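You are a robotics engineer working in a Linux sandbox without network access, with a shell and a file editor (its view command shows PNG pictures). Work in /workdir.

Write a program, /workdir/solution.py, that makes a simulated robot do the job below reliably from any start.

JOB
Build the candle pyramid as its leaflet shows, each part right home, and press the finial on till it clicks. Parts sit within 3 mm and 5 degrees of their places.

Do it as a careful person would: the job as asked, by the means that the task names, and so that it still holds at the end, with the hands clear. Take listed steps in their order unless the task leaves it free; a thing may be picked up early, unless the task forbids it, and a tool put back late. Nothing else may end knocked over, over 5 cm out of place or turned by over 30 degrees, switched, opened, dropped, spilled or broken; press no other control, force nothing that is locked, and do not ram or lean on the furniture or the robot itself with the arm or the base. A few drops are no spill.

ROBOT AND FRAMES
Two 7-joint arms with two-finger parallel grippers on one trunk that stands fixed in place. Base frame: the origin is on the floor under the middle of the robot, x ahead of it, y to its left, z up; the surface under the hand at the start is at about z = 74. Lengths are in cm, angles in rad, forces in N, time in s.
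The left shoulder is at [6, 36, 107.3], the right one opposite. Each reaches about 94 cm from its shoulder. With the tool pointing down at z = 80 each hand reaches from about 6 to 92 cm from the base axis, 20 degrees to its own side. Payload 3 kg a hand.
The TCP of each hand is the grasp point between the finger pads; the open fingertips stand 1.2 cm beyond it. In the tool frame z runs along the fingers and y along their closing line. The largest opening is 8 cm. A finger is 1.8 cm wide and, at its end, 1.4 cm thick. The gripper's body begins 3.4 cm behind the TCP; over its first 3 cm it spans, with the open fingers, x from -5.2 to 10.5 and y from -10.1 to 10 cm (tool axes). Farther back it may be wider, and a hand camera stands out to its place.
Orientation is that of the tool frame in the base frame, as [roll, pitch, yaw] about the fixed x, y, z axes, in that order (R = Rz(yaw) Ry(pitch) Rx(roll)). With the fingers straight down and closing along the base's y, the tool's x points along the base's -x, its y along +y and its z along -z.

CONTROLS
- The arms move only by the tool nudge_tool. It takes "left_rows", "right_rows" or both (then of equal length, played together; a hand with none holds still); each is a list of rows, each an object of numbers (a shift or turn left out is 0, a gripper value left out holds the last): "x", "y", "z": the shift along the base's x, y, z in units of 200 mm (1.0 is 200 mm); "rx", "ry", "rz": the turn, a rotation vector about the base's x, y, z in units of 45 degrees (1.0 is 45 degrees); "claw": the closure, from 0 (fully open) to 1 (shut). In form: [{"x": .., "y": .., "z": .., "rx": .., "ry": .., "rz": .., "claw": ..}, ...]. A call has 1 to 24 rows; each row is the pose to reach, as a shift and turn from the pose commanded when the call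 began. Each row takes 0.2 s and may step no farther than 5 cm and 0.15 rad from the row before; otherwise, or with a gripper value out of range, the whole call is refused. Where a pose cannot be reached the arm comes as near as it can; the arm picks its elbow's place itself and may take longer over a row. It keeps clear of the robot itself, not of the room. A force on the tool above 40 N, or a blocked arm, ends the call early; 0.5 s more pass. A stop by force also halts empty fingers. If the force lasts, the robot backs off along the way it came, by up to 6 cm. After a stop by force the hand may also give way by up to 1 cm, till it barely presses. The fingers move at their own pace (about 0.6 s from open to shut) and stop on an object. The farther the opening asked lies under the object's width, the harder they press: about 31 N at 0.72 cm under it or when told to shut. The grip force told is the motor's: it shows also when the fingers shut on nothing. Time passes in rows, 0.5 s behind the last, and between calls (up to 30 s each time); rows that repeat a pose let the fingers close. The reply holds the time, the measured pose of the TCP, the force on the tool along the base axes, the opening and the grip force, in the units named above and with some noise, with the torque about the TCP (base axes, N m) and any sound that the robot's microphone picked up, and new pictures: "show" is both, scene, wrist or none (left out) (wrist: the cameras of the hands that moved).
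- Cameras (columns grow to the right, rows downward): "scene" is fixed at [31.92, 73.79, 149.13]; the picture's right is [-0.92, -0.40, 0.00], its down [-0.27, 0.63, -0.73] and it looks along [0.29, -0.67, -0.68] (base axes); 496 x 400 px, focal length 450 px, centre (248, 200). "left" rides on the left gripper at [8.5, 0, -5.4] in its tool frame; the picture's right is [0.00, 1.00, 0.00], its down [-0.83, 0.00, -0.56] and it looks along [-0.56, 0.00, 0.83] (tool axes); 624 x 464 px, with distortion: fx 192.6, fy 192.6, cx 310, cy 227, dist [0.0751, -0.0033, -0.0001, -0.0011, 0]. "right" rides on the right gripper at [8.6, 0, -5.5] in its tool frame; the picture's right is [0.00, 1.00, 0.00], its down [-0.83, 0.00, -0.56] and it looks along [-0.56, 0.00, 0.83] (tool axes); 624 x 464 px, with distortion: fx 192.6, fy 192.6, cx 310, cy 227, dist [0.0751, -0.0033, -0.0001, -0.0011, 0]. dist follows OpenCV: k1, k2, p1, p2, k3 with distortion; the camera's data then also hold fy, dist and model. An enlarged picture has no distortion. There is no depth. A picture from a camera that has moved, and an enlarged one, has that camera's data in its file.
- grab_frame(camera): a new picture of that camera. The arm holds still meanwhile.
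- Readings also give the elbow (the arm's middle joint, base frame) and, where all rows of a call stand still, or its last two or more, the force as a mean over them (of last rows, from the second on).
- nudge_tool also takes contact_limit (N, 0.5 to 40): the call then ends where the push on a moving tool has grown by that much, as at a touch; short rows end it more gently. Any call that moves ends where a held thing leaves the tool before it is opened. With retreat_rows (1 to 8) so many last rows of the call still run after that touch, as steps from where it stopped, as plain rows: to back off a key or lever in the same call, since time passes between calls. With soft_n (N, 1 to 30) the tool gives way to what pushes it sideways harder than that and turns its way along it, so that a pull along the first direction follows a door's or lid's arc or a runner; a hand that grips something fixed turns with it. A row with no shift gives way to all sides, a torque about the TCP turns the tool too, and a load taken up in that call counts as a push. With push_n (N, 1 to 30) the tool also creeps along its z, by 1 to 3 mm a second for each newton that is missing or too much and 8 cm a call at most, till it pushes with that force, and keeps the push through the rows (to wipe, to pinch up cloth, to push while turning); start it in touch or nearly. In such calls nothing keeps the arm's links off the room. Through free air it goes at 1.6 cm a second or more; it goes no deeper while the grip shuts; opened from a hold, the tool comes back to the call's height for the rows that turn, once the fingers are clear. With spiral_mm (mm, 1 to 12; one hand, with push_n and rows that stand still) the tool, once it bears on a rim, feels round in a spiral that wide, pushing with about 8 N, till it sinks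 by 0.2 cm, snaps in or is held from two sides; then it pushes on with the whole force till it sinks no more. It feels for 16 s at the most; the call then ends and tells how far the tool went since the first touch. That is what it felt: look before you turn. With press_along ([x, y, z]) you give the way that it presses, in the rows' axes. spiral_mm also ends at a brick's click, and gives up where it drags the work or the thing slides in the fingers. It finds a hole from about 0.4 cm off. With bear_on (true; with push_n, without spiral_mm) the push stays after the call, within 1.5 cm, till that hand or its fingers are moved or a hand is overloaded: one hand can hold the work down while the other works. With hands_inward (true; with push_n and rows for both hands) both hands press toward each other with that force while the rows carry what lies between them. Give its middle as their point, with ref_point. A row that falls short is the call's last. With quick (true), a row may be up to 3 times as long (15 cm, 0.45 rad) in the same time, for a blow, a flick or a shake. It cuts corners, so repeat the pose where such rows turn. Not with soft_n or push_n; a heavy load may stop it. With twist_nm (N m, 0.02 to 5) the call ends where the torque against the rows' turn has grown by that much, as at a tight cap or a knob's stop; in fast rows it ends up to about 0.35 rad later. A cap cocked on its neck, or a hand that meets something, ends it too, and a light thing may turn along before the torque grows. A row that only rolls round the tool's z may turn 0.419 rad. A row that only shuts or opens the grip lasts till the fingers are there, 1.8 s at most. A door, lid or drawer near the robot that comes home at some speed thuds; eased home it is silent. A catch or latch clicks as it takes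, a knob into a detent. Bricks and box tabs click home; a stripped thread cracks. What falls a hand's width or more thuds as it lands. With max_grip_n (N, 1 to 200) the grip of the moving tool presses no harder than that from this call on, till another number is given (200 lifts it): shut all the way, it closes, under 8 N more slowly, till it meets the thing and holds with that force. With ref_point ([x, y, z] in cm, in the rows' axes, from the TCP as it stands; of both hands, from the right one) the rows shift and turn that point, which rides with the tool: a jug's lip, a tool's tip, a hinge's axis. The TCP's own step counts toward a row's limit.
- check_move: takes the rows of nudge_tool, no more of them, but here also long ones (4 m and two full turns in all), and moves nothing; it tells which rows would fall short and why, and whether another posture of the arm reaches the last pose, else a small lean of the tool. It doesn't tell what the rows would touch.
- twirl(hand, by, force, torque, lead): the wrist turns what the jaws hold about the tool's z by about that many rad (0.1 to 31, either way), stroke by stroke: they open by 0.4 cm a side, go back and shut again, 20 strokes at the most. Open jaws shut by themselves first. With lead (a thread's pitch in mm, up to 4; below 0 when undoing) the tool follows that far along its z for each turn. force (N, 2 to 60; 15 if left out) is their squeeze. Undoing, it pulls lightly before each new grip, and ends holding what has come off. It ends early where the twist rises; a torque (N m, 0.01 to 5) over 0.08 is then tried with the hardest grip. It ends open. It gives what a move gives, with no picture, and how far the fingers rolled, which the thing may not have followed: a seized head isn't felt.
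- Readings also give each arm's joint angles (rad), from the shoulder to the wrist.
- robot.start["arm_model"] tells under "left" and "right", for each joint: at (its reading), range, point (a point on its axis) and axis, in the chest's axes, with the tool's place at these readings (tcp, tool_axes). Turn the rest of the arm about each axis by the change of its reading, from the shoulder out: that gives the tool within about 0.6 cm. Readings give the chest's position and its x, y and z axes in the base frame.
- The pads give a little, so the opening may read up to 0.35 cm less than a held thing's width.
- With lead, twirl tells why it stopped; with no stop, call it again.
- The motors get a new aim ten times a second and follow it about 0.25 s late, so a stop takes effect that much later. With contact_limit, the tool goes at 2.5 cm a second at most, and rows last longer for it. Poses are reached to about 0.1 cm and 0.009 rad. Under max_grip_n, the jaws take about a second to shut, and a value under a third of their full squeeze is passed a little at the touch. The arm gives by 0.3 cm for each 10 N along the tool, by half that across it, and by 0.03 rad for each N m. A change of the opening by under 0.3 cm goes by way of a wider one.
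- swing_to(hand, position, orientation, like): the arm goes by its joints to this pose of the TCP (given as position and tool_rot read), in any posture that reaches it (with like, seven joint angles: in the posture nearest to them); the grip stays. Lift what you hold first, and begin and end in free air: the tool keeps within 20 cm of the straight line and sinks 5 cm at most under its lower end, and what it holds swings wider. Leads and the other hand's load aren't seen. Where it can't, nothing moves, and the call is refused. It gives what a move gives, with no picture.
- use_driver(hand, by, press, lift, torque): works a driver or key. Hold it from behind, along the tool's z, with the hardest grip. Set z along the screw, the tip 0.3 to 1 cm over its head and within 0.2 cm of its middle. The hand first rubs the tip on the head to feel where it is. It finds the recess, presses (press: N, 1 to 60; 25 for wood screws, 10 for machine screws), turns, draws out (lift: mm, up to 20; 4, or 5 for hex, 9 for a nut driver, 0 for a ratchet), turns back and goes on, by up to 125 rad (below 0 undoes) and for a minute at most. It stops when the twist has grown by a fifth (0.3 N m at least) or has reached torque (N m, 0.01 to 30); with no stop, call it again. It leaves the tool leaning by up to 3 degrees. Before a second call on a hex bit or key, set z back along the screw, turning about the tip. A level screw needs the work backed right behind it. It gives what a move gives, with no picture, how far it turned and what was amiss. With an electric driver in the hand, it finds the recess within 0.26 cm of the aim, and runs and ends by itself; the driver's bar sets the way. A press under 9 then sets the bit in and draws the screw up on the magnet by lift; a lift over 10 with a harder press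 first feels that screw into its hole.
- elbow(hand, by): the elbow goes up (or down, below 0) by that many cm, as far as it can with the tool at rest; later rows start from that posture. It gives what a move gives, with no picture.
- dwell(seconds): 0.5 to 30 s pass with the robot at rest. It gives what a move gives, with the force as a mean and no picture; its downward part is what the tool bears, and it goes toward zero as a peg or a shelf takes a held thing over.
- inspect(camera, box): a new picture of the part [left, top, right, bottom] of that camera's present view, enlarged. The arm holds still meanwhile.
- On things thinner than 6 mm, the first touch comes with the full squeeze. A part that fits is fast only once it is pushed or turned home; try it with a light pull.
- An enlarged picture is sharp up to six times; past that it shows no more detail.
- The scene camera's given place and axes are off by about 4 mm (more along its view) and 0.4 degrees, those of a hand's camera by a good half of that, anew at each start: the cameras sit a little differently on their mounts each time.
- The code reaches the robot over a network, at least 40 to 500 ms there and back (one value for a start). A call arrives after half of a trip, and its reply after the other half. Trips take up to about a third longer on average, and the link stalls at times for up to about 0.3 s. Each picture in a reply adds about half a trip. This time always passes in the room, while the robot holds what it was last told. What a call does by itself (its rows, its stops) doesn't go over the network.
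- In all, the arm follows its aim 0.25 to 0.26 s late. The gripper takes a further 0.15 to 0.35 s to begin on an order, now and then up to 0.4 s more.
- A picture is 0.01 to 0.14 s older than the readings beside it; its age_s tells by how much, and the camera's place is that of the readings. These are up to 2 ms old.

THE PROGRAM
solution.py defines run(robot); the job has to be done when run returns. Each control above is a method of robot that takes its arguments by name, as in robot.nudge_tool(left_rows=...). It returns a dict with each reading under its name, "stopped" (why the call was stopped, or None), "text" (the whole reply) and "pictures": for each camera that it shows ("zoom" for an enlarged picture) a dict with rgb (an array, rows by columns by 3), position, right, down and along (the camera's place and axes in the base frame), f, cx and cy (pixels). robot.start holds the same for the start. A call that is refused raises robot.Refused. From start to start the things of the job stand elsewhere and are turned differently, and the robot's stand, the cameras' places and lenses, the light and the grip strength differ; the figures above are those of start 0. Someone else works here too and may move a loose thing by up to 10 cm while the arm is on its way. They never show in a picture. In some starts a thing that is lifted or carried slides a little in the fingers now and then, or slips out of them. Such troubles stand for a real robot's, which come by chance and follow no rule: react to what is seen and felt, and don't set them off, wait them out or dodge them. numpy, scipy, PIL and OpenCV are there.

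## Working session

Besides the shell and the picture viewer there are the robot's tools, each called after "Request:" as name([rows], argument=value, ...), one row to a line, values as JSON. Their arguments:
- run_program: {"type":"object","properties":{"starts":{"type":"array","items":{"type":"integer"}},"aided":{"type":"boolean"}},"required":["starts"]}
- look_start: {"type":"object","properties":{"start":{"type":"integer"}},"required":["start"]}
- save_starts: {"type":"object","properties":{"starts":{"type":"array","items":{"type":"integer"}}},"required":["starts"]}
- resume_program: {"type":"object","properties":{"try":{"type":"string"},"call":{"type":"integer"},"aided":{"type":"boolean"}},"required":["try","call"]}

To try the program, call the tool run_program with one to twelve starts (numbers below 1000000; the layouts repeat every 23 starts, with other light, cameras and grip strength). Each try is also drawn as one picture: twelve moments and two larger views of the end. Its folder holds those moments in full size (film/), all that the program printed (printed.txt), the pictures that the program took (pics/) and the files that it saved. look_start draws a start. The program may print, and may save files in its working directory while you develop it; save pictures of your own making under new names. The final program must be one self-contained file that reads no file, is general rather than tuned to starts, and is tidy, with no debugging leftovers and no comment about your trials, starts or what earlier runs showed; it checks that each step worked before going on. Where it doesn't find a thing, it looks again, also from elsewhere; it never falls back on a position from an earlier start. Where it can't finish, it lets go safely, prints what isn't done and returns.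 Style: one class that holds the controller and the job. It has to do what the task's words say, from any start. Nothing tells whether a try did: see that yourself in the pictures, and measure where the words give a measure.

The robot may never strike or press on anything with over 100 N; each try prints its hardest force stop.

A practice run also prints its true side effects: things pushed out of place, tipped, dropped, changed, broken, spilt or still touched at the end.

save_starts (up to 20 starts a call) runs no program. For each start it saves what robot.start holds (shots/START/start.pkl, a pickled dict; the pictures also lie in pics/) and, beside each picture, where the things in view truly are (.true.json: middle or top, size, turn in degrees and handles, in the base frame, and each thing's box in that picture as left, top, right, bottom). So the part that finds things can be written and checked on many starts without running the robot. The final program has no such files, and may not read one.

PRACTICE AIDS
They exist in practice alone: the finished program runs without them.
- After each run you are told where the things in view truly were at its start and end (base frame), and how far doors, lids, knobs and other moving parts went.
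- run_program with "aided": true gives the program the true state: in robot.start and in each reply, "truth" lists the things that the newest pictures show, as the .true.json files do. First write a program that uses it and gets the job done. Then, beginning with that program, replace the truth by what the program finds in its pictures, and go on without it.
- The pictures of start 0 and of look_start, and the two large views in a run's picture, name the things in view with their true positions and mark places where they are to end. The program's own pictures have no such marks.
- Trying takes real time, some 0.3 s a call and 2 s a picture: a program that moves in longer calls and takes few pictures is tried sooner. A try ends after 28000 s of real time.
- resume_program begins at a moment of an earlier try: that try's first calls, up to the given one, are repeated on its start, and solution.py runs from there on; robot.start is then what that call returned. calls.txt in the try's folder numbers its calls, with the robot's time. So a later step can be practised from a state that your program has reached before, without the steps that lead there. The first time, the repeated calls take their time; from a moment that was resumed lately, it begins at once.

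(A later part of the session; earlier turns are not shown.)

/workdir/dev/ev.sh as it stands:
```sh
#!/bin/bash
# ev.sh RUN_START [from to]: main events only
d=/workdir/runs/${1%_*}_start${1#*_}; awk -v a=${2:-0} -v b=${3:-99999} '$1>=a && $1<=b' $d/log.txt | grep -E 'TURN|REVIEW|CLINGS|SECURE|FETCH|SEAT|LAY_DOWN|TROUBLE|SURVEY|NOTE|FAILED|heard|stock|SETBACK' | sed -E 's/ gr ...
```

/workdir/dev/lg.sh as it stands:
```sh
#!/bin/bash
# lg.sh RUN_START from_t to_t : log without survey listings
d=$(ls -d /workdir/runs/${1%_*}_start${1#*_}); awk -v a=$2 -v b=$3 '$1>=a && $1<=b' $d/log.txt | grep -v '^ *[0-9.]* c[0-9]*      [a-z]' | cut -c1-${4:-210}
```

Request:
run_program(starts=[195,196,197,198,199,200,201,202,203,204,205,206])

```text
start 195: the program ran to its end; ended at 1643 s after 755 calls; force stops 0; side effects: none; picture: runs/032_start195/film.png
truly, at the start (base frame, cm): pyramid base middle [65.6, -3.4, 76.6], turned -89.0 degrees; turntable middle [60.2, 27.8, 83.4], turned -74.0 degrees; wooden fir tree middle [49.5, 3.3, 75.0], turned 173.0 degrees; wooden toadstool middle [51.7, 14.5, 77.2], turned -169.0 degrees; wooden acorn middle [59.0, 39.9, 76.6], turned -73.0 degrees; candle middle [76.0, 31.0, 78.1], turned -90.0 degrees; candle middle [76.0, 25.5, 78.1], turned -90.0 degrees; candle middle [76.0, 20.0, 78.1], turned -90.0 degrees; candle middle [76.0, 14.5, 78.1], turned -90.0 degrees; turned pillar middle [63.5, 14.5, 81.9], turned -90.0 degrees; turned pillar middle [69.5, 14.5, 81.9], turned -90.0 degrees; bridge bar middle [45.4, -31.8, 74.7], turned 92.0 degrees; vane hub middle [55.3, -54.2, 74.9], turned 121.0 degrees; vane middle [49.2, -7.9, 74.7], turned -104.0 degrees; vane middle [56.2, -27.5, 76.7],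 turned -90.0 degrees; vane middle [61.4, -27.5, 76.7], turned -90.0 degrees
truly, at the end (base frame, cm): pyramid base middle [65.6, -3.5, 76.6], turned -89.0 degrees; turntable middle [65.6, -3.4, 84.9], turned -102.0 degrees; wooden fir tree middle [68.3, -0.5, 80.2], turned -174.0 degrees; wooden toadstool middle [61.7, -2.7, 79.5], turned -100.0 degrees; wooden acorn middle [66.9, -7.2, 79.8], turned -93.0 degrees; candle middle [72.3, -8.9, 79.6], turned 134.0 degrees; candle middle [58.9, 1.9, 79.6], turned -110.0 degrees; candle middle [72.1, 2.2, 79.6], turned -122.0 degrees; candle middle [59.1, -9.1, 79.6], turned -118.0 degrees; turned pillar middle [65.7, -11.3, 81.7], turned 166.0 degrees; turned pillar middle [65.5, 4.3, 81.7], turned -29.0 degrees; bridge bar middle [65.7, -3.5, 87.9], turned 91.0 degrees; vane hub middle [65.6, -3.4, 91.4], turned 164.0 degrees; vane middle [70.6, 1.4, 92.3], turned 44.0 degrees; vane middle [67.3, -10.3, 92.3], turned -76.0 degrees; vane middle [60.6, -8.3, 92.3], turned -136.0 degrees
The pyramid is built.
t 1643 cpu 462

start 196: the program ran to its end; ended at 1723 s after 852 calls; force stops 0; side effects: none; picture: runs/032_start196/film.png
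truly, at the start (base frame, cm): pyramid base middle [72.8, 13.0, 76.6], turned 180.0 degrees; turntable middle [75.5, 47.5, 83.4], turned -90.0 degrees; wooden fir tree middle [56.8, 39.9, 77.0], turned -118.0 degrees; wooden toadstool middle [92.8, 37.5, 76.3], turned -156.0 degrees; wooden acorn middle [64.3, 51.4, 77.5], turned 97.0 degrees; candle middle [86.0, 51.0, 78.1], turned -90.0 degrees; candle middle [86.0, 45.5, 78.1], turned -90.0 degrees; candle middle [86.0, 40.0, 78.1], turned -90.0 degrees; candle middle [86.0, 34.5, 78.1], turned -90.0 degrees; turned pillar middle [73.5, 34.5, 81.9], turned -90.0 degrees; turned pillar middle [79.5, 34.5, 81.9], turned -90.0 degrees; bridge bar middle [77.4, -25.6, 75.5], turned -110.0 degrees; vane hub middle [66.8, -33.3, 74.9], turned -38.0 degrees; vane middle [61.5, -7.3, 76.7], turned -90.0 degrees; vane middle [66.7, -7.3, 76.7], turned -90.0 degrees; vane middle [71.9, -7.3, 76.7], turned -90.0 degrees
truly, at the end (base frame, cm): pyramid base middle [72.0, 13.3, 76.6], turned -178.0 degrees; turntable middle [72.0, 13.3, 84.9], turned 46.0 degrees; wooden fir tree middle [74.9, 10.5, 80.2], turned 105.0 degrees; wooden toadstool middle [73.0, 17.1, 79.5], turned 113.0 degrees; wooden acorn middle [68.2, 12.1, 79.8], turned 9.0 degrees; candle middle [66.8, 6.4, 79.6], turned -45.0 degrees; candle middle [66.3, 19.7, 79.6], turned 154.0 degrees; candle middle [77.3, 20.1, 79.6], turned 92.0 degrees; candle middle [77.8, 6.9, 79.6], turned 136.0 degrees; turned pillar middle [79.8, 13.6, 81.7], turned 132.0 degrees; turned pillar middle [64.2, 13.0, 81.7], turned -39.0 degrees; bridge bar middle [72.0, 13.3, 87.9], turned 2.0 degrees; vane hub middle [72.0, 13.3, 91.4], turned -179.0 degrees; vane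 middle [75.4, 19.4, 92.3], turned 61.0 degrees; vane middle [65.0, 13.1, 92.3], turned -179.0 degrees; vane middle [68.7, 7.1, 92.3], turned -119.0 degrees
Setback: something is in the way of the candle
The pyramid is built.
t 1723 cpu 491

start 197: the program ran to its end; ended at 1346 s after 809 calls; force stops 0; side effects: none; picture: runs/032_start197/film.png
truly, at the start (base frame, cm): pyramid base middle [65.5, -3.6, 76.6], turned -91.0 degrees; turntable middle [65.5, 27.5, 83.4], turned -90.0 degrees; wooden fir tree middle [56.7, 12.2, 77.9], turned -46.0 degrees; wooden toadstool middle [88.5, 20.9, 76.3], turned -23.0 degrees; wooden acorn middle [46.4, 27.3, 76.6], turned -78.0 degrees; candle middle [76.0, 31.0, 78.1], turned -90.0 degrees; candle middle [76.0, 25.5, 78.1], turned -90.0 degrees; candle middle [76.0, 20.0, 78.1], turned -90.0 degrees; candle middle [76.0, 14.5, 78.1], turned -90.0 degrees; turned pillar middle [63.5, 14.5, 81.9], turned -90.0 degrees; turned pillar middle [69.5, 14.5, 81.9], turned -90.0 degrees; bridge bar middle [64.5, -45.0, 75.6], turned -103.0 degrees; vane hub middle [53.4, -44.9, 75.8], turned -61.0 degrees; vane middle [46.1, -28.8, 74.9], turned -88.0 degrees; vane middle [48.0, -9.4, 74.7], turned 64.0 degrees; vane middle [84.2, -6.8, 74.7], turned -28.0 degrees
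truly, at the end (base frame, cm): pyramid base middle [65.5, -3.6, 76.6], turned -91.0 degrees; turntable middle [65.5, -3.6, 84.9], turned 15.0 degrees; wooden fir tree middle [66.5, -7.5, 80.2], turned 13.0 degrees; wooden toadstool middle [68.3, -0.8, 79.5], turned -114.0 degrees; wooden acorn middle [61.6, -2.6, 79.8], turned 142.0 degrees; candle middle [72.0, -9.3, 79.6], turned -1.0 degrees; candle middle [59.0, 1.9, 79.6], turned 13.0 degrees; candle middle [72.1, 1.8, 79.6], turned -46.0 degrees; candle middle [58.9, -9.1, 79.6], turned -150.0 degrees; turned pillar middle [65.4, -11.5, 81.7], turned -109.0 degrees; turned pillar middle [65.6, 4.2, 81.7], turned -150.0 degrees; bridge bar middle [65.5, -3.7, 87.9], turned -91.0 degrees; vane hub middle [65.5, -3.6, 91.4], turned 132.0 degrees; vane middle [70.1, -8.8, 92.3], turned -48.0 degrees; vane middle [72.3, -2.2, 92.3], turned 12.0 degrees; vane middle [67.6, 3.1, 92.3], turned 72.0 degrees
Setback: the vane is not where it was expected
The pyramid is built.
t 1346 cpu 301

start 198: the program ran to its end; ended at 1169 s after 722 calls; force stops 0; side effects: none; picture: runs/032_start198/film.png
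truly, at the start (base frame, cm): pyramid base middle [66.0, 5.0, 76.6], turned -90.0 degrees; turntable middle [63.6, 36.3, 83.4], turned 154.0 degrees; wooden fir tree middle [54.8, 49.9, 77.0], turned 107.0 degrees; wooden toadstool middle [49.4, 27.7, 77.2], turned 139.0 degrees; wooden acorn middle [48.9, 16.5, 76.6], turned -13.0 degrees; candle middle [76.0, 41.0, 78.1], turned -90.0 degrees; candle middle [76.0, 35.5, 78.1], turned -90.0 degrees; candle middle [76.0, 30.0, 78.1], turned -90.0 degrees; candle middle [76.0, 24.5, 78.1], turned -90.0 degrees; turned pillar middle [63.5, 24.5, 81.9], turned -90.0 degrees; turned pillar middle [69.5, 24.5, 81.9], turned -90.0 degrees; bridge bar middle [60.5, -39.7, 75.4], turned 84.0 degrees; vane hub middle [76.9, -37.2, 75.6], turned -152.0 degrees; vane middle [48.3, 4.5, 74.7], turned 105.0 degrees; vane middle [46.0, -23.7, 74.7], turned 84.0 degrees; vane middle [61.8, -18.7, 76.7], turned -91.0 degrees
truly, at the end (base frame, cm): pyramid base middle [66.0, 5.0, 76.6], turned -90.0 degrees; turntable middle [66.0, 5.0, 84.9], turned 106.0 degrees; wooden fir tree middle [65.1, 1.1, 80.2], turned -69.0 degrees; wooden toadstool middle [69.8, 6.1, 79.5], turned 116.0 degrees; wooden acorn middle [63.1, 7.7, 79.8], turned -34.0 degrees; candle middle [72.6, 10.6, 79.6], turned 107.0 degrees; candle middle [59.4, 10.5, 79.6], turned -14.0 degrees; candle middle [72.6, -0.5, 79.6], turned 18.0 degrees; candle middle [59.4, -0.6, 79.6], turned -136.0 degrees; turned pillar middle [66.0, 12.8, 81.7], turned -105.0 degrees; turned pillar middle [66.0, -2.8, 81.7], turned 162.0 degrees; bridge bar middle [66.0, 5.0, 87.9], turned -90.0 degrees; vane hub middle [66.0, 5.0, 91.4], turned 110.0 degrees; vane middle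 [63.6, 11.6, 92.3], turned 110.0 degrees; vane middle [70.5, 10.4, 92.3], turned 50.0 degrees; vane middle [72.9, 3.8, 92.3], turned -10.0 degrees
The pyramid is built.
t 1169 cpu 249

start 199: the program ran to its end; ended at 1279 s after 677 calls; force stops 0; side effects: none; picture: runs/032_start199/film.png
truly, at the start (base frame, cm): pyramid base middle [66.0, 0.0, 76.6], turned -90.0 degrees; turntable middle [63.0, 32.2, 83.4], turned -179.0 degrees; wooden fir tree middle [58.0, 16.4, 77.9], turned 44.0 degrees; wooden toadstool middle [47.5, 8.7, 76.3], turned 50.0 degrees; wooden acorn middle [46.3, 20.9, 76.6], turned 55.0 degrees; candle middle [76.0, 36.0, 78.1], turned -90.0 degrees; candle middle [76.0, 30.5, 78.1], turned -90.0 degrees; candle middle [76.0, 25.0, 78.1], turned -90.0 degrees; candle middle [76.0, 19.5, 78.1], turned -90.0 degrees; turned pillar middle [63.5, 19.5, 81.9], turned -90.0 degrees; turned pillar middle [69.5, 19.5, 81.9], turned -90.0 degrees; bridge bar middle [68.2, -40.5, 75.6], turned -127.0 degrees; vane hub middle [46.5, -46.5, 74.9], turned 138.0 degrees; vane middle [51.0, -22.5, 76.7], turned -90.0 degrees; vane middle [56.2, -22.5, 76.7], turned -90.0 degrees; vane middle [48.5, -1.3, 74.7], turned 60.0 degrees
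truly, at the end (base frame, cm): pyramid base middle [66.0, 0.0, 76.6], turned -90.0 degrees; turntable middle [66.0, 0.0, 84.9], turned -43.0 degrees; wooden fir tree middle [63.3, -2.9, 80.2], turned 33.0 degrees; wooden toadstool middle [70.0, -0.9, 79.5], turned 71.0 degrees; wooden acorn middle [64.9, 3.8, 79.8], turned 139.0 degrees; candle middle [72.6, -5.5, 79.6], turned 122.0 degrees; candle middle [59.4, 5.6, 79.6], turned 75.0 degrees; candle middle [72.6, 5.5, 79.6], turned -17.0 degrees; candle middle [59.4, -5.6, 79.6], turned -150.0 degrees; turned pillar middle [66.0, 7.8, 81.7], turned -105.0 degrees; turned pillar middle [66.0, -7.8, 81.7], turned 90.0 degrees; bridge bar middle [66.0, 0.1, 87.9], turned -90.0 degrees; vane hub middle [66.0, 0.0, 91.4], turned -176.0 degrees; vane middle [59.0, -0.4, 92.3], turned -176.0 degrees; vane middle [62.9, -6.3, 92.3], turned -116.0 degrees; vane middle [69.9, -5.8, 92.3], turned -56.0 degrees
The pyramid is built.
t 1278 cpu 219

start 200: the program ran to its end; ended at 1261 s after 735 calls; force stops 0; side effects: none; picture: runs/032_start200/film.png
truly, at the start (base frame, cm): pyramid base middle [64.3, 6.4, 76.6], turned 173.0 degrees; turntable middle [86.2, 19.8, 82.9], turned 175.0 degrees; wooden fir tree middle [48.4, 15.9, 77.0], turned -71.0 degrees; wooden toadstool middle [68.4, 43.9, 77.2], turned 176.0 degrees; wooden acorn middle [48.7, 25.2, 77.5], turned -74.0 degrees; candle middle [76.0, 41.0, 78.1], turned -90.0 degrees; candle middle [76.0, 35.5, 78.1], turned -90.0 degrees; candle middle [76.0, 30.0, 78.1], turned -90.0 degrees; candle middle [76.0, 24.5, 78.1], turned -90.0 degrees; turned pillar middle [63.5, 24.5, 81.9], turned -90.0 degrees; turned pillar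 middle [69.5, 24.5, 81.9], turned -90.0 degrees; bridge bar middle [70.9, -37.9, 75.4], turned -122.0 degrees; vane hub middle [48.6, -25.6, 75.8], turned -125.0 degrees; vane middle [47.1, -13.8, 75.2], turned 104.0 degrees; vane middle [55.8, -43.4, 74.7], turned 170.0 degrees; vane middle [61.4, -17.5, 76.7], turned -90.0 degrees
truly, at the end (base frame, cm): pyramid base middle [64.3, 6.4, 76.6], turned 173.0 degrees; turntable middle [64.3, 6.5, 84.9], turned 4.0 degrees; wooden fir tree middle [64.6, 2.4, 80.2], turned -53.0 degrees; wooden toadstool middle [67.6, 8.7, 79.5], turned -129.0 degrees; wooden acorn middle [60.7, 8.2, 79.8], turned -85.0 degrees; candle middle [70.6, 12.3, 79.6], turned 96.0 degrees; candle middle [59.6, 13.6, 79.6], turned -82.0 degrees; candle middle [58.0, 0.5, 79.6], turned -82.0 degrees; candle middle [69.0, -0.8, 79.6], turned -150.0 degrees; turned pillar middle [56.5, 7.4, 81.7], turned 95.0 degrees; turned pillar middle [72.0, 5.5, 81.7], turned -51.0 degrees; bridge bar middle [64.3, 6.4, 87.9], turned 173.0 degrees; vane hub middle [64.3, 6.5, 91.4], turned 26.0 degrees; vane middle [64.8, 13.5, 92.3], turned 86.0 degrees; vane middle [63.8, -0.5, 92.3], turned -94.0 degrees; vane middle [70.1, 2.5, 92.3], turned -34.0 degrees
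Setback: the fingers did not get a good hold of the vane
The pyramid is built.
t 1261 cpu 273

start 201: the program ran to its end; ended at 1594 s after 796 calls; force stops 1, the hardest at 45 N; side effects: none; picture: runs/032_start201/film.png
truly, at the start (base frame, cm): pyramid base middle [70.2, 10.1, 76.6], turned -88.0 degrees; turntable middle [91.5, 43.0, 82.5], turned -107.0 degrees; wooden fir tree middle [60.6, 47.8, 77.9], turned 178.0 degrees; wooden toadstool middle [71.4, 40.4, 77.2], turned -171.0 degrees; wooden acorn middle [56.4, 25.2, 77.5], turned 164.0 degrees; candle middle [81.0, 46.0, 78.1], turned -90.0 degrees; candle middle [81.0, 40.5, 78.1], turned -90.0 degrees; candle middle [81.0, 35.0, 78.1], turned -90.0 degrees; candle middle [81.0, 29.5, 78.1], turned -90.0 degrees; turned pillar middle [68.5, 29.5, 81.9], turned -90.0 degrees; turned pillar middle [74.5, 29.5, 81.9], turned -90.0 degrees; bridge bar middle [75.4, -22.3, 75.6], turned -3.0 degrees; vane hub middle [69.8, -38.5, 74.9], turned 140.0 degrees; vane middle [49.4, -13.5, 74.7], turned -90.0 degrees; vane middle [61.2, -12.5, 76.7], turned -90.0 degrees; vane middle [66.4, -12.5, 76.7], turned -90.0 degrees
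truly, at the end (base frame, cm): pyramid base middle [61.8, 9.2, 76.6], turned -71.0 degrees; turntable middle [60.4, 8.2, 87.7], turned 110.0 degrees; wooden fir tree middle [65.2, 10.1, 84.4], turned 180.0 degrees; wooden toadstool middle [58.8, 11.6, 82.0], turned 163.0 degrees; wooden acorn middle [61.0, 4.9, 82.1], turned -172.0 degrees; candle middle [69.8, 6.2, 79.6], turned -146.0 degrees; candle middle [53.8, 12.3, 79.6], turned 32.0 degrees; candle middle [57.4, 1.8, 79.6], turned -56.0 degrees; turned pillar middle [58.8, 16.2, 81.8], turned 60.0 degrees; turned pillar middle [63.3, 1.2, 82.2], turned -28.0 degrees; bridge bar middle [60.2, 8.2, 88.2], turned -76.0 degrees; vane hub middle [58.6, 7.3, 93.9], turned 159.0 degrees; vane middle [63.4, 11.6, 96.8], turned 41.0 degrees; vane middle [64.5, 4.3, 96.3], turned -26.0 degrees; vane middle [56.6, 14.0, 95.4], turned 104.0 degrees; vane middle [53.3, 2.8, 92.6], turned -139.0 degrees
Setback: the hub is not where it was expected
Setback: the left arm was stopped on its way
Setback: no turntable is in sight
CUT stuck
t 1594 cpu 358

start 202: the program ran to its end; ended at 1241 s after 736 calls; force stops 0; side effects: none; picture: runs/032_start202/film.png
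truly, at the start (base frame, cm): pyramid base middle [65.2, 9.3, 76.6], turned -89.0 degrees; turntable middle [91.6, 40.4, 82.5], turned 71.0 degrees; wooden fir tree middle [50.2, 56.3, 75.0], turned 126.0 degrees; wooden toadstool middle [57.6, 54.0, 76.3], turned 124.0 degrees; wooden acorn middle [54.0, 48.3, 77.5], turned -176.0 degrees; candle middle [76.0, 46.0, 78.1], turned -90.0 degrees; candle middle [76.0, 40.5, 78.1], turned -90.0 degrees; candle middle [76.0, 35.0, 78.1], turned -90.0 degrees; candle middle [76.0, 29.5, 78.1], turned -90.0 degrees; turned pillar middle [63.5, 29.5, 81.9], turned -90.0 degrees; turned pillar middle [69.5, 29.5, 81.9], turned -90.0 degrees; bridge bar middle [70.4, -29.0, 75.6], turned 111.0 degrees; vane hub middle [51.6, -39.3, 74.9], turned -33.0 degrees; vane middle [50.0, -12.4, 76.7], turned -90.0 degrees; vane middle [55.2, -12.4, 76.7], turned -90.0 degrees; vane middle [48.4, 4.0, 74.7], turned 79.0 degrees
truly, at the end (base frame, cm): pyramid base middle [65.2, 9.3, 76.6], turned -89.0 degrees; turntable middle [65.2, 9.3, 84.9], turned -115.0 degrees; wooden fir tree middle [65.5, 5.4, 80.2], turned -111.0 degrees; wooden toadstool middle [68.5, 11.6, 79.5], turned 95.0 degrees; wooden acorn middle [61.5, 11.0, 79.8], turned -103.0 degrees; candle middle [58.5, 14.6, 79.6], turned -164.0 degrees; candle middle [71.7, 15.0, 79.6], turned -133.0 degrees; candle middle [58.7, 3.6, 79.6], turned 65.0 degrees; candle middle [71.9, 4.0, 79.6], turned -46.0 degrees; turned pillar middle [65.4, 1.5, 81.7], turned 153.0 degrees; turned pillar middle [65.0, 17.1, 81.7], turned -38.0 degrees; bridge bar middle [65.2, 9.3, 87.9], turned 91.0 degrees; vane hub middle [65.2, 9.3, 91.4], turned -119.0 degrees; vane middle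 [68.6, 15.4, 92.3], turned 61.0 degrees; vane middle [68.8, 3.3, 92.3], turned -59.0 degrees; vane middle [58.2, 9.2, 92.3], turned -179.0 degrees
The pyramid is built.
t 1241 cpu 407

start 203: the program ran to its end; ended at 1536 s after 712 calls; force stops 0; side effects: none; picture: runs/032_start203/film.png
truly, at the start (base frame, cm): pyramid base middle [75.8, 11.4, 76.6], turned 2.0 degrees; turntable middle [68.3, 44.3, 83.4], turned 92.0 degrees; wooden fir tree middle [52.1, 45.6, 77.0], turned -97.0 degrees; wooden toadstool middle [63.5, 29.6, 77.2], turned 100.0 degrees; wooden acorn middle [56.3, 34.0, 77.5], turned -139.0 degrees; candle middle [82.6, 46.4, 78.1], turned -91.0 degrees; candle middle [82.5, 40.9, 78.1], turned -91.0 degrees; candle middle [82.4, 35.4, 78.1], turned -91.0 degrees; candle middle [82.3, 29.9, 78.1], turned -91.0 degrees; turned pillar middle [69.8, 30.1, 81.9], turned -91.0 degrees; turned pillar middle [75.8, 30.0, 81.9], turned -91.0 degrees; bridge bar middle [78.0, -34.4, 75.3], turned -94.0 degrees; vane hub middle [54.8, -23.5, 75.8], turned 167.0 degrees; vane middle [55.8, -13.0, 76.7], turned -90.0 degrees; vane middle [61.0, -13.0, 76.7], turned -90.0 degrees; vane middle [66.2, -13.0, 76.7], turned -90.0 degrees
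truly, at the end (base frame, cm): pyramid base middle [75.8, 11.4, 76.6], turned 2.0 degrees; turntable middle [75.8, 11.4, 84.9], turned -178.0 degrees; wooden fir tree middle [75.6, 15.4, 80.2], turned -61.0 degrees; wooden toadstool middle [72.4, 9.3, 79.5], turned 112.0 degrees; wooden acorn middle [79.4, 9.6, 79.8], turned 18.0 degrees; candle middle [81.6, 5.1, 79.6], turned -177.0 degrees; candle middle [70.5, 4.6, 79.6], turned -72.0 degrees; candle middle [70.1, 17.8, 79.6], turned 137.0 degrees; candle middle [81.1, 18.2, 79.6], turned -72.0 degrees; turned pillar middle [83.6, 11.7, 81.7], turned 48.0 degrees; turned pillar middle [68.0, 11.2, 81.7], turned -21.0 degrees; bridge bar middle [75.8, 11.5, 87.9], turned -178.0 degrees; vane hub middle [75.8, 11.4, 91.4], turned 179.0 degrees; vane middle [72.4, 17.5, 92.3], turned 119.0 degrees; vane middle [82.8, 11.3, 92.3], turned -1.0 degrees; vane middle [79.4, 17.4, 92.3], turned 59.0 degrees
The pyramid is built.
t 1536 cpu 265

start 204: the program ran to its end; ended at 1381 s after 719 calls; force stops 0; side effects: none; picture: runs/032_start204/film.png
truly, at the start (base frame, cm): pyramid base middle [67.1, 3.7, 76.6], turned -84.0 degrees; turntable middle [86.8, 25.1, 82.5], turned 97.0 degrees; wooden fir tree middle [65.1, 37.1, 77.9], turned 44.0 degrees; wooden toadstool middle [72.2, 36.5, 77.2], turned 71.0 degrees; wooden acorn middle [58.1, 35.2, 77.5], turned -22.0 degrees; candle middle [76.0, 41.0, 78.1], turned -90.0 degrees; candle middle [76.0, 35.5, 78.1], turned -90.0 degrees; candle middle [76.0, 30.0, 78.1], turned -90.0 degrees; candle middle [76.0, 24.5, 78.1], turned -90.0 degrees; turned pillar middle [63.5, 24.5, 81.9], turned -90.0 degrees; turned pillar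 middle [69.5, 24.5, 81.9], turned -90.0 degrees; bridge bar middle [62.6, -40.3, 75.3], turned -125.0 degrees; vane hub middle [50.0, 9.5, 74.9], turned 70.0 degrees; vane middle [47.0, -21.4, 75.1], turned 54.0 degrees; vane middle [54.8, -17.6, 76.7], turned -93.0 degrees; vane middle [60.0, -17.9, 76.7], turned -93.0 degrees
truly, at the end (base frame, cm): pyramid base middle [67.1, 3.7, 76.6], turned -84.0 degrees; turntable middle [67.1, 3.6, 84.9], turned 138.0 degrees; wooden fir tree middle [69.8, 6.6, 80.2], turned -39.0 degrees; wooden toadstool middle [63.2, 4.5, 79.5], turned 112.0 degrees; wooden acorn middle [68.4, -0.2, 79.8], turned -164.0 degrees; candle middle [61.1, -2.5, 79.6], turned -116.0 degrees; candle middle [60.1, 8.5, 79.6], turned -133.0 degrees; candle middle [74.2, -1.2, 79.6], turned 94.0 degrees; candle middle [73.1, 9.8, 79.6], turned -55.0 degrees; turned pillar middle [67.9, -4.1, 81.7], turned -176.0 degrees; turned pillar middle [66.4, 11.4, 81.7], turned -101.0 degrees; bridge bar middle [67.1, 3.7, 87.9], turned -84.0 degrees; vane hub middle [67.1, 3.7, 91.4], turned 78.0 degrees; vane middle [61.9, 8.4, 92.3], turned 138.0 degrees; vane middle [72.3, -1.0, 92.3], turned -42.0 degrees; vane middle [73.8, 5.8, 92.3], turned 18.0 degrees
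Setback: the acorn is not where it was expected
The pyramid is built.
t 1381 cpu 325

start 205: the program ran to its end; ended at 1265 s after 700 calls; force stops 0; side effects: none; picture: runs/032_start205/film.png
truly, at the start (base frame, cm): pyramid base middle [65.0, 10.6, 76.6], turned -91.0 degrees; turntable middle [85.8, 26.0, 82.9], turned 7.0 degrees; wooden fir tree middle [66.8, 41.2, 77.9], turned -131.0 degrees; wooden toadstool middle [49.3, 22.6, 76.3], turned 83.0 degrees; wooden acorn middle [57.3, 48.6, 77.5], turned -95.0 degrees; candle middle [76.0, 46.0, 78.1], turned -90.0 degrees; candle middle [76.0, 40.5, 78.1], turned -90.0 degrees; candle middle [76.0, 35.0, 78.1], turned -90.0 degrees; candle middle [76.0, 29.5, 78.1], turned -90.0 degrees; turned pillar middle [63.5, 29.5, 81.9], turned -90.0 degrees; turned pillar middle [69.5, 29.5, 81.9], turned -90.0 degrees; bridge bar middle [67.5, -33.8, 75.3], turned -69.0 degrees; vane hub middle [50.1, -36.4, 74.9], turned -109.0 degrees; vane middle [51.0, -20.2, 75.6], turned -82.0 degrees; vane middle [46.1, 10.5, 74.7], turned -98.0 degrees; vane middle [61.4, -12.5, 76.7], turned -90.0 degrees
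truly, at the end (base frame, cm): pyramid base middle [65.0, 10.6, 76.6], turned -91.0 degrees; turntable middle [65.1, 10.6, 84.9], turned -166.0 degrees; wooden fir tree middle [68.9, 9.5, 80.2], turned 133.0 degrees; wooden toadstool middle [64.1, 14.4, 79.5], turned 41.0 degrees; wooden acorn middle [62.2, 7.8, 79.8], turned 143.0 degrees; candle middle [58.6, 16.2, 79.6], turned -150.0 degrees; candle middle [71.5, 5.0, 79.6], turned -107.0 degrees; candle middle [58.4, 5.2, 79.6], turned 46.0 degrees; candle middle [71.7, 16.0, 79.6], turned -137.0 degrees; turned pillar middle [65.2, 18.4, 81.7], turned -108.0 degrees; turned pillar middle [64.9, 2.8, 81.7], turned -33.0 degrees; bridge bar middle [65.1, 10.6, 87.9], turned 89.0 degrees; vane hub middle [65.1, 10.6, 91.4], turned 75.0 degrees; vane middle [70.0, 5.6, 92.3], turned -45.0 degrees; vane middle [71.9, 12.3, 92.3], turned 15.0 degrees; vane middle [60.1, 15.5, 92.3], turned 135.0 degrees
The pyramid is built.
t 1265 cpu 365

start 206: the program ran to its end; ended at 1396 s after 828 calls; force stops 0; side effects: none; picture: runs/032_start206/film.png
truly, at the start (base frame, cm): pyramid base middle [66.7, 5.2, 76.6], turned -88.0 degrees; turntable middle [64.0, 36.4, 83.4], turned -179.0 degrees; wooden fir tree middle [50.7, 24.7, 77.9], turned 44.0 degrees; wooden toadstool middle [86.0, 44.8, 76.3], turned 33.0 degrees; wooden acorn middle [54.5, 46.4, 76.6], turned 84.0 degrees; candle middle [75.5, 40.1, 78.1], turned -88.0 degrees; candle middle [75.7, 34.6, 78.1], turned -88.0 degrees; candle middle [76.0, 29.1, 78.1], turned -88.0 degrees; candle middle [76.2, 23.6, 78.1], turned -88.0 degrees; turned pillar middle [63.7, 23.1, 81.9], turned -88.0 degrees; turned pillar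 middle [69.7, 23.3, 81.9], turned -88.0 degrees; bridge bar middle [69.5, -30.0, 75.6], turned 0.0 degrees; vane hub middle [48.1, -34.5, 75.8], turned 124.0 degrees; vane middle [47.5, 0.8, 74.7], turned 102.0 degrees; vane middle [56.2, -17.5, 76.7], turned -90.0 degrees; vane middle [61.4, -17.5, 76.7], turned -90.0 degrees
truly, at the end (base frame, cm): pyramid base middle [66.7, 5.2, 76.6], turned -88.0 degrees; turntable middle [66.7, 5.1, 84.9], turned 136.0 degrees; wooden fir tree middle [67.8, 1.3, 80.2], turned -77.0 degrees; wooden toadstool middle [69.4, 8.0, 79.5], turned -158.0 degrees; wooden acorn middle [62.8, 6.1, 79.8], turned -83.0 degrees; candle middle [59.9, 10.5, 79.6], turned 152.0 degrees; candle middle [60.3, -0.6, 79.6], turned -73.0 degrees; candle middle [73.5, -0.1, 79.6], turned 7.0 degrees; candle middle [73.0, 10.9, 79.6], turned 34.0 degrees; turned pillar middle [66.4, 13.0, 81.7], turned 51.0 degrees; turned pillar middle [66.9, -2.6, 81.7], turned -120.0 degrees; bridge bar middle [66.7, 5.1, 87.9], turned 92.0 degrees; vane hub middle [66.7, 5.2, 91.4], turned 91.0 degrees; vane middle [66.6, 12.2, 92.3], turned 91.0 degrees; vane middle [60.6, 8.6, 92.3], turned 151.0 degrees; vane middle [72.8, 1.7, 92.3], turned -29.0 degrees
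Setback: the hub is not where it was expected
The pyramid is built.
t 1396 cpu 317
```

```bash
cd /workdir && dev/ev.sh 032_201 1000 | head -70
```

```text
1027.4 SEAT vane left cost 1.2 seat 5  goal (72.05 10.67 92.45 | 0.3 -1.5 14.3)
1057.4   NOTE vane 5 off [0. 0. 0.] 0.0 deg
1057.4 FETCH vane left cost 4.3 seat 2  goal (68.23 9.54 92.38 | -0.5 0.2 -164.0)
1078.5 SEAT vane left cost 1.2 seat 2  goal (68.23 9.54 92.38 | -0.5 0.2 -164.0)
1105.0   NOTE vane 2 off [0. 0. 0.] 0.0 deg
1105.0 FETCH vane left cost 6.2 seat 0  goal (70.65 12.12 92.44 | -1.8 -0.4 75.8)
1126.1 SEAT vane left cost 1.2 seat 0  goal (70.65 12.12 92.44 | -1.8 -0.4 75.8)
1153.9   NOTE vane 0 off [0. 0. 0.] 0.0 deg
1153.9 FETCH vane right cost 16.6 seat None  goal (58.96 -22.22 76.06 | -16.0 8.0 45.0)
1177.4 LAY_DOWN vane right cost 17.3 seat None  goal (58.96 -22.22 76.06 | -16.0 8.0 45.0)
1193.1   CLINGS vane [0.32 0.14 0.42]
1197.7   CLINGS vane [0.3  0.11 0.41]
1201.9   CLINGS vane [0.32 0.13 0.39]
1209.2 FETCH vane left cost 4.7 seat 4  goal (71.55 8.76 92.51 | 0.7 -1.5 -45.2)
1237.8 SEAT vane left cost 1.2 seat 4  goal (71.55 8.76 92.51 | 0.7 -1.5 -45.2)
1265.0   NOTE vane 4 off [0. 0. 0.] 0.0 deg
1265.0 FETCH finial right cost 1.4 seat 0  goal (70.14 10.12 92.41 | -0.3 0.4 75.4)
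1283.8 SEAT finial right cost 1.3 seat 0  goal (70.14 10.12 92.41 | -0.3 0.4 75.4)
1318.8    heard: snap TOUCH 9 (
1320.2    heard: pop
1323.8   NOTE finial None off [0. 0. 0.] 0.0 deg
1335.9 REVIEW
1335.9 FETCH finial left cost 0.4 seat 0  goal (70.23 10.04 92.32 | -0.2 0.2 -74.5)
1356.2    heard: snap
1358.2 SEAT finial left cost 0.0 seat 0  goal (70.23 10.04 92.32 | -0.2 -0.2 -149.5)
1365.5   fit#235 hub seated FAILED ['0.02/0.13'] sh 1.1 d [-0.  0.  0.] [ 0.1 -0.  25.3] (70.22 10.04 90.52 | 0.3 -0.1 100.8)
1365.5 TROUBLE ('the hub is not where it was expected')
1365.5 SETBACK ('the hub is not where it was expected') 
1365.5 LAY_DOWN finial left cost 6.0 seat None aside goal (60.00 -15.00 74.90 | 0.0 0.0 -105.0)
1377.0    heard: pop stopped in row 9 (left hand): the force on the tool passed its limit at 45 N (the readings are from after the
1377.0 TROUBLE ('the left arm was stopped on its way')
1377.0 SETBACK ('the left arm was stopped on its way') 
1385.0 SURVEY
1413.7   fit#236 base loose FAILED ['0.03/0.12', '0.09/0.20'] sh 3.0 d [0. 0. 0.] [-0.  0.  0.] (70.16 10.13 74.01 | 0.0 0.0 91.7)
1437.6 REVIEW
1437.6   fit#240 turntable seated FAILED ['0.07/0.12'] sh 3.1 d [0. 0. 0.] [ -0.3   0.1 -58. ] (62.68 10.45 76.43 | 0.1 0.2 13.6)
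1437.6   fit#242 toadstool loose FAILED ['0.03/0.16', '0.03/0.13', '0.05/0.17', '0.08/0.22', '0.10/0.20'] sh 4.0 d [0. 0. 0.] [-0.
1437.6   fit#243 acorn loose FAILED ['0.08/0.20', '0.13/0.20', '0.14/0.24', '0.11/0.20', '0.10/0.19'] sh 3.9 d [0. 0. 0.] [0. 0. 0
1437.6   fit#248 pillar seated FAILED ['0.14/0.26'] sh 3.2 d [0. 0. 0.] [-0.  0.  0.] (60.97 18.12 74.85 | -0.0 -0.0 57.3)
1437.6   fit#249 pillar seated FAILED ['0.09/0.21'] sh 3.1 d [0. 0. 0.] [ 0.  0. -0.] (64.39 2.90 74.84 | 0.0 -0.0 -34.6)
1437.6   fit#250 bridge bar seated FAILED ['0.06/0.16'] sh 3.2 d [0. 0. 0.] [0. 0. 0.] (62.67 10.51 87.19 | 0.0 0.0 -77.3)
1437.6   fit#251 hub loose FAILED ['0.03/0.24', '0.08/0.19', '0.06/0.17', '0.09/0.21', '0.09/0.19'] sh 3.3 d [0. 0. 0.] [-0. -0.  
1437.6   fit#252 vane loose FAILED ['0.07/0.17', '0.13/0.15', '0.12/0.18', '0.06/0.16', '0.06/0.16'] sh 3.8 d [0. 0. 0.] [-0. -0. 
1437.6   fit#253 vane loose FAILED ['0.06/0.18', '0.12/0.15', '0.12/0.16', '0.12/0.17', '0.11/0.21'] sh 3.4 d [0. 0. 0.] [0. 0. 0.
1437.6   fit#254 vane loose FAILED ['0.06/0.15', '0.13/0.18', '0.12/0.17', '0.13/0.22', '0.06/0.14'] sh 3.2 d [0. 0. 0.] [ 0. -0. 
1437.6   fit#255 vane loose FAILED ['0.07/0.17', '0.13/0.16', '0.10/0.13', '0.19/0.25', '0.07/0.22', '0.07/0.22', '0.21/0.27', '0.
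1437.6   fit#256 vane loose FAILED ['0.05/0.19', '0.12/0.17', '0.09/0.16', '0.09/0.19', '0.07/0.19'] sh 3.6 d [0. 0. 0.] [-0. -0. 
1437.6   fit#257 vane loose FAILED ['0.09/0.15', '0.13/0.18', '0.11/0.16', '0.13/0.19', '0.12/0.18'] sh 3.4 d [0. 0. 0.] [0. 0. 0.
1437.6 stock#258 missing ['turntable', 'toadstool', 'pillar', 'vane', 'finial']
1437.6   NOTE fir tree None off [0. 0. 0.] 0.0 deg
1480.9 SETBACK ('no turntable is in sight') 
1480.9 SURVEY
1513.3   fit#259 base loose FAILED ['0.08/0.16', '0.18/0.31', '0.07/0.14'] sh 2.2 d [0. 0. 0.] [-0. -0.  0.] (62.68 10.52 73.99 | 
1543.2 REVIEW
1543.2   fit#263 fir tree loose FAILED ['0.06/0.18', '0.26/0.46', '0.08/0.17'] sh 4.5 d [0. 0. 0.] [ 0. -0.  0.] (67.50 10.50 81.7
1543.2   fit#264 acorn loose FAILED ['0.08/0.25', '0.13/0.24', '0.12/0.23', '0.15/0.29', '0.12/0.25'] sh 1.8 d [0. 0. 0.] [0. 0. 0
1543.2   fit#269 pillar loose FAILED ['0.11/0.17', '0.16/0.23', '0.18/0.25', '0.16/0.26'] sh 1.5 d [0. 0. 0.] [-0. -0.  0.] (78.33
1543.2   fit#270 bridge bar loose FAILED ['0.08/0.21', '0.17/0.34', '0.12/0.28', '0.07/0.31', '0.06/0.17'] sh 0.9 d [0. 0. 0.] [ 0
1543.2 stock#272 missing ['turntable', 'fir tree', 'toadstool', 'acorn', 'pillar', 'bridge bar', 'finial']
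1593.9 SETBACK ('the left arm fell short of its aim') 
```

View /workdir/runs/032_start201/film.png

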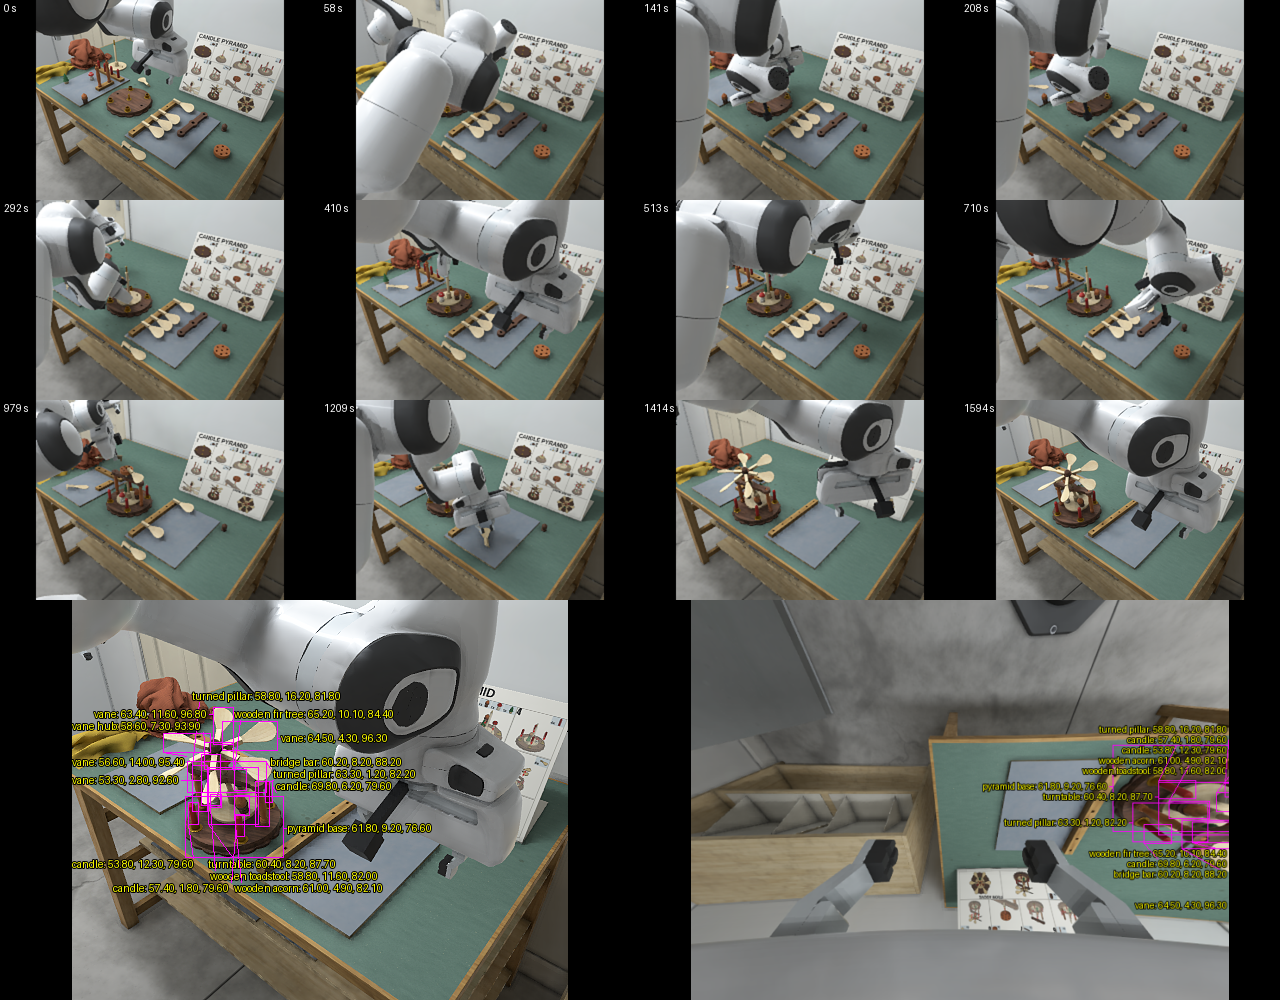

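```bash
cd /workdir && dev/lg.sh 032_201 1283 1378 215 | grep -v "fit#.*\(candle\|pillar\|vane\|tree\|acorn\|toad\)" | head -70
```

```text
1283.8 c664   fit#221 finial held OK ['0.60/0.70'] sh 0.9 d [-0.    0.03  0.06] [ 0.1 -0.1  0. ] (81.86 -33.07 77.56 | 0.2 -1.2 -2.5)
1283.8 c664 SEAT finial right cost 1.3 seat 0  grip (0.01 -0.03 2.44 | -179.9 5.9 -180.0) skew 0.00 asp | 0.0 0.0 0.0) goal (70.14 10.12 92.41 | -0.3 0.4 75.4) cpu 239
1286.2 c665    straighten right 0.2 [ 0.3  1.  -0.3  1.3  0.4  0.8 -0.1] [ 0.2  1.  -0.2  1.3  0.3  0.7 -0. ]
1290.0 c666    travel left (46.01 41.90 106.02 | -179.8 0.1 180.0) [-0.1 -0.4 -0.1  2.5 -0.   1.  -0.1] planned [-0.1 -0.4 -0.   2.5 -0.   1.  -0.1]
1297.5 c668    travel right (70.19 10.24 99.43 | -179.5 5.7 -104.4) [ 0.5  0.9  0.1  1.  -0.   1.2 -0.7] planned [ 0.6  0.9  0.   1.   0.   1.2 -0.7]
1297.5 c668    travel right (70.19 10.24 99.43 | -179.5 5.7 -104.4) [ 0.5  0.9  0.1  1.  -0.   1.2 -0.7] planned [ 0.6  0.9  0.   1.   0.   1.2 -0.7]
1301.1 c669    travel left (74.98 29.56 113.74 | -179.7 36.3 118.6) [ 0.1  0.3 -0.1  1.7  0.7  1.  -1.4] planned [-0.   0.3  0.   1.7  0.7  1.  -1.4]
1301.1 c669    post left True [ 0. 28. 19.] [ 0.1  0.3 -0.1  1.7  0.7  1.  -1.4]
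1301.1 c671   fit#222 finial held OK ['0.59/0.66'] sh 1.9 d [ 0.    0.02 -0.03] [-0.   0.2 -0. ] (70.18 10.21 96.97 | -0.2 0.3 75.4)
1301.1 c673   spin hub 0.0
1301.1 c673   fit#223 hub seated OK ['0.43/0.55'] sh 1.1 d [ 0.03 -0.05 -0.03] [0.  0.3 0. ] (70.18 10.06 90.59 | -0.0 0.4 75.4)
1304.6 c674    bring () rest [0.04 0.06 0.  ] 0.2 deg
1306.7 c675    bring () rest [ 0.    0.01 -0.05] 0.2 deg
1306.7 c677   spin hub 0.0
1306.7 c677   fit#224 hub seated OK ['0.42/0.56'] sh 0.8 d [-0.01  0.01  0.01] [-0.   0.1 -0.1] (70.17 10.08 90.60 | 0.0 0.5 75.3)
1306.7 c677   fit#225 finial held OK ['0.53/0.59', '0.53/0.59', '0.22/0.27', '0.25/0.30'] sh 1.8 d [-0.03  0.01 -0.04] [-0.6  0.5 -0. ] (70.16 10.11 94.00 | 0.1 1.0 75.5)
1306.7 c677    reg [-0.03 -0.04 -0.03]
1309.4 c678    bring () rest [ 0.   -0.09 -0.05] 0.6 deg
1312.9 c679    bring (0.14, inf) rest [0.   0.   0.27] 0.6 deg
1312.9 c681   fit#226 finial held OK ['0.52/0.67', '0.52/0.67', '0.31/0.40', '0.24/0.32'] sh 1.7 d [0.06 0.04 0.02] [ 1.  -0.5 -0. ] (70.21 10.13 92.38 | -0.2 -0.1 75.4)
1316.1 c682    cmd r 7 {'contact_limit': 8} (70.22 10.07 94.89 | -179.4 5.8 -104.4) F [0.0, 0.4, 0.9] w 2.09 22.1 TOUCH 6 (
1318.8 c683    cmd r 10 {'contact_limit': 14} (70.24 10.06 94.88 | -179.5 5.7 -104.5) F [-0.9, -1.1, 1.1] w 2.09 22.5 heard: snap TOUCH 9 (
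1320.2 c684    cmd r 2 {} (70.19 10.00 94.87 | -179.4 5.7 -104.5) F [-0.8, 0.0, 1.9] w 3.56 0.0 heard: pop
1320.2 c685   free finial [0.44 0.31 0.27]
1323.8 c688   spin hub 0.0
1323.8 c688   fit#227 hub seated OK ['0.34/0.55'] sh 0.8 d [ 0.07  0.02 -0.02] [0.  0.1 0.2] (70.21 10.10 90.57 | 0.2 0.3 75.5)
1323.8 c688   fit#228 finial loose OK ['0.56/0.64'] sh 1.7 d [ 0.01 -0.03 -0.07] [ 0.2 -0.8 -0.1] (70.23 10.08 92.31 | -0.5 -0.0 75.4)
1323.8 c688   NOTE finial None off [0. 0. 0.] 0.0 deg
1323.8 c688    post left True [-0. 28. 20.] [ 0.1  0.3 -0.1  1.7  0.7  1.  -1.4]
1323.8 c689    post right True [-2. -9. 11.] [ 0.5  0.9  0.1  1.  -0.1  1.2 -0.7]
1329.9 c691    travel left (43.61 30.15 111.46 | 179.9 50.5 106.6) [ 0.  -0.6 -0.2  2.7  0.9  1.1 -1.8] planned [ 0.1 -0.6 -0.2  2.7  0.9  1.1 -1.8]
1329.9 c691    post left True [-29.  29.  15.] [ 0.  -0.6 -0.2  2.7  0.9  1.1 -1.8]
1335.9 c694    straighten right 8.1 [-0.1  0.1  0.7  2.2  1.3  0.4 -1.8] [ 0.5  0.1  0.2  2.2  1.3  0.5 -1.8]
1335.9 c694    travel right (56.24 2.68 104.97 | -180.0 50.5 -106.0) [ 0.5  0.1  0.2  2.2  1.3  0.5 -1.8] planned [ 0.5  0.1  0.1  2.2  1.3  0.5 -1.8]
1335.9 c694    post right True [-17. -17.   8.] [ 0.5  0.1  0.2  2.2  1.3  0.5 -1.8]
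1335.9 c695 REVIEW
1335.9 c695   spin hub 0.0
1335.9 c695   fit#229 hub seated OK ['0.39/0.52'] sh 1.9 d [-0.01  0.02 -0.02] [ 0.2 -0.  -0. ] (70.20 10.12 90.55 | 0.3 0.1 75.5)
1335.9 c695   fit#230 finial loose OK ['0.52/0.61', '0.51/0.60'] sh 4.3 d [ 0.01  0.01 -0.01] [ 0.2 -0.2 -0.2] (70.24 10.09 92.30 | -0.7 -0.3 75.2)
1335.9 c695 FETCH finial left cost 0.4 seat 0  grip (-0.00 0.00 2.85 | 180.0 0.0 180.0) skew 0.00 asp | 0.0 0.0 -165.0) goal (70.23 10.04 92.32 | -0.2 0.2 -74.5) cpu 247
1342.6 c696    travel right (45.99 -42.09 106.07 | 179.7 0.1 180.0) [-0.2 -0.4  0.1  2.5  0.   1.  -0.2] planned [-0.1 -0.4 -0.1  2.5 -0.   1.  -0.1]
1345.7 c697    travel left (70.12 10.20 102.24 | 179.6 -0.3 90.2) [ 0.3  0.5  0.1  1.5 -0.1  1.1 -1.1] planned [ 0.4  0.5  0.   1.5 -0.   1.1 -1.2]
1345.7 c697    travel left (70.12 10.20 102.24 | 179.6 -0.3 90.2) [ 0.3  0.5  0.1  1.5 -0.1  1.1 -1.1] planned [ 0.4  0.5  0.   1.5 -0.   1.1 -1.2]
1345.7 c698   fit#231 finial loose OK ['0.64/0.69'] sh 0.8 d [-0.02  0.04  0.04] [-1.1  0.8  1.2] (70.22 10.13 92.35 | -0.2 1.0 76.4)
1349.8 c701   fit#232 finial loose OK ['0.64/0.69'] sh 0.8 d [-0.02  0.02  0.01] [ 0.6 -0.3  0.2] (70.20 10.15 92.35 | -0.4 0.4 76.6)
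1356.2 c704    cmd l 2 {} (70.21 10.15 95.23 | 179.6 0.5 91.6) F [-0.4, 0.8, 0.1] w 2.04 22.0 heard: snap
1358.2 c706   fit#233 finial held OK ['0.52/0.62', '0.32/0.36', '0.32/0.37', '0.30/0.33'] sh 0.9 d [-0.04  0.07  0.04] [0.5 0.3 0. ] (70.18 10.19 95.78 | 0.1 -0.0 -88.4)
1358.2 c706 SEAT finial left cost 0.0 seat 0  grip (0.07 0.02 2.84 | 179.7 0.5 180.0) skew 0.00 asp | 0.0 0.0 0.0) goal (70.23 10.04 92.32 | -0.2 -0.2 -149.5) cpu 249
1362.1 c707    travel left (70.17 10.07 99.76 | -179.9 0.8 30.4) [ 0.1  0.5  0.3  1.5 -0.2  1.1 -2.1] planned [ 0.3  0.5  0.   1.5 -0.   1.1 -2.2]
1365.5 c708    travel right (64.21 -17.37 119.22 | 179.9 36.1 -141.3) [ 0.1 -0.1  0.1  2.1  0.4  0.6 -0.7] planned [ 0.3 -0.1 -0.   2.1  0.4  0.6 -0.7]
1365.5 c708    post right True [-14. -34.  25.] [ 0.1 -0.1  0.1  2.1  0.4  0.6 -0.7]
1365.5 c710   fit#234 finial held OK ['0.39/0.53', '0.22/0.29', '0.38/0.52', '0.20/0.28'] sh 1.7 d [ 0.01  0.03 -0.05] [ 0.4 -0.6  0. ] (70.20 10.13 96.87 | -0.5 0.4 -149.5)
1365.5 c712   spin hub 25.3
1365.5 c712   fit#235 hub seated FAILED ['0.02/0.13'] sh 1.1 d [-0.  0.  0.] [ 0.1 -0.  25.3] (70.22 10.04 90.52 | 0.3 -0.1 100.8)
1365.5 c712 TROUBLE RuntimeError('the hub is not where it was expected')
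1365.5 c712 SETBACK RuntimeError('the hub is not where it was expected') 
1365.5 c712 LAY_DOWN finial left cost 6.0 seat None aside grip (0.06 0.04 2.88 | 179.6 1.2 180.0) skew 0.00 asp | 0.0 0.0 0.0) goal (60.00 -15.00 74.90 | 0.0 0.0 -105.0) cpu 253
1374.2 c713    travel right (45.86 -42.01 105.91 | -179.7 0.4 179.8) [-0.2 -0.4  0.1  2.6  0.   1.  -0.2] planned [-0.1 -0.4 -0.1  2.5 -0.   1.  -0.1]
1377.0 c714    cmd l 22 {} (55.06 7.02 97.61 | 178.0 -0.6 42.8) F [-0.2, 1.9, 3.9] w 2.05 21.5 heard: pop stopped in row 9 (left hand): the force on the tool passed its limit at 45 N (the readings are from after the
1377.0 c714 TROUBLE RuntimeError('the left arm was stopped on its way')
1377.0 c714 SETBACK RuntimeError('the left arm was stopped on its way') 
1377.0 c714 SET_DOWN finial
```

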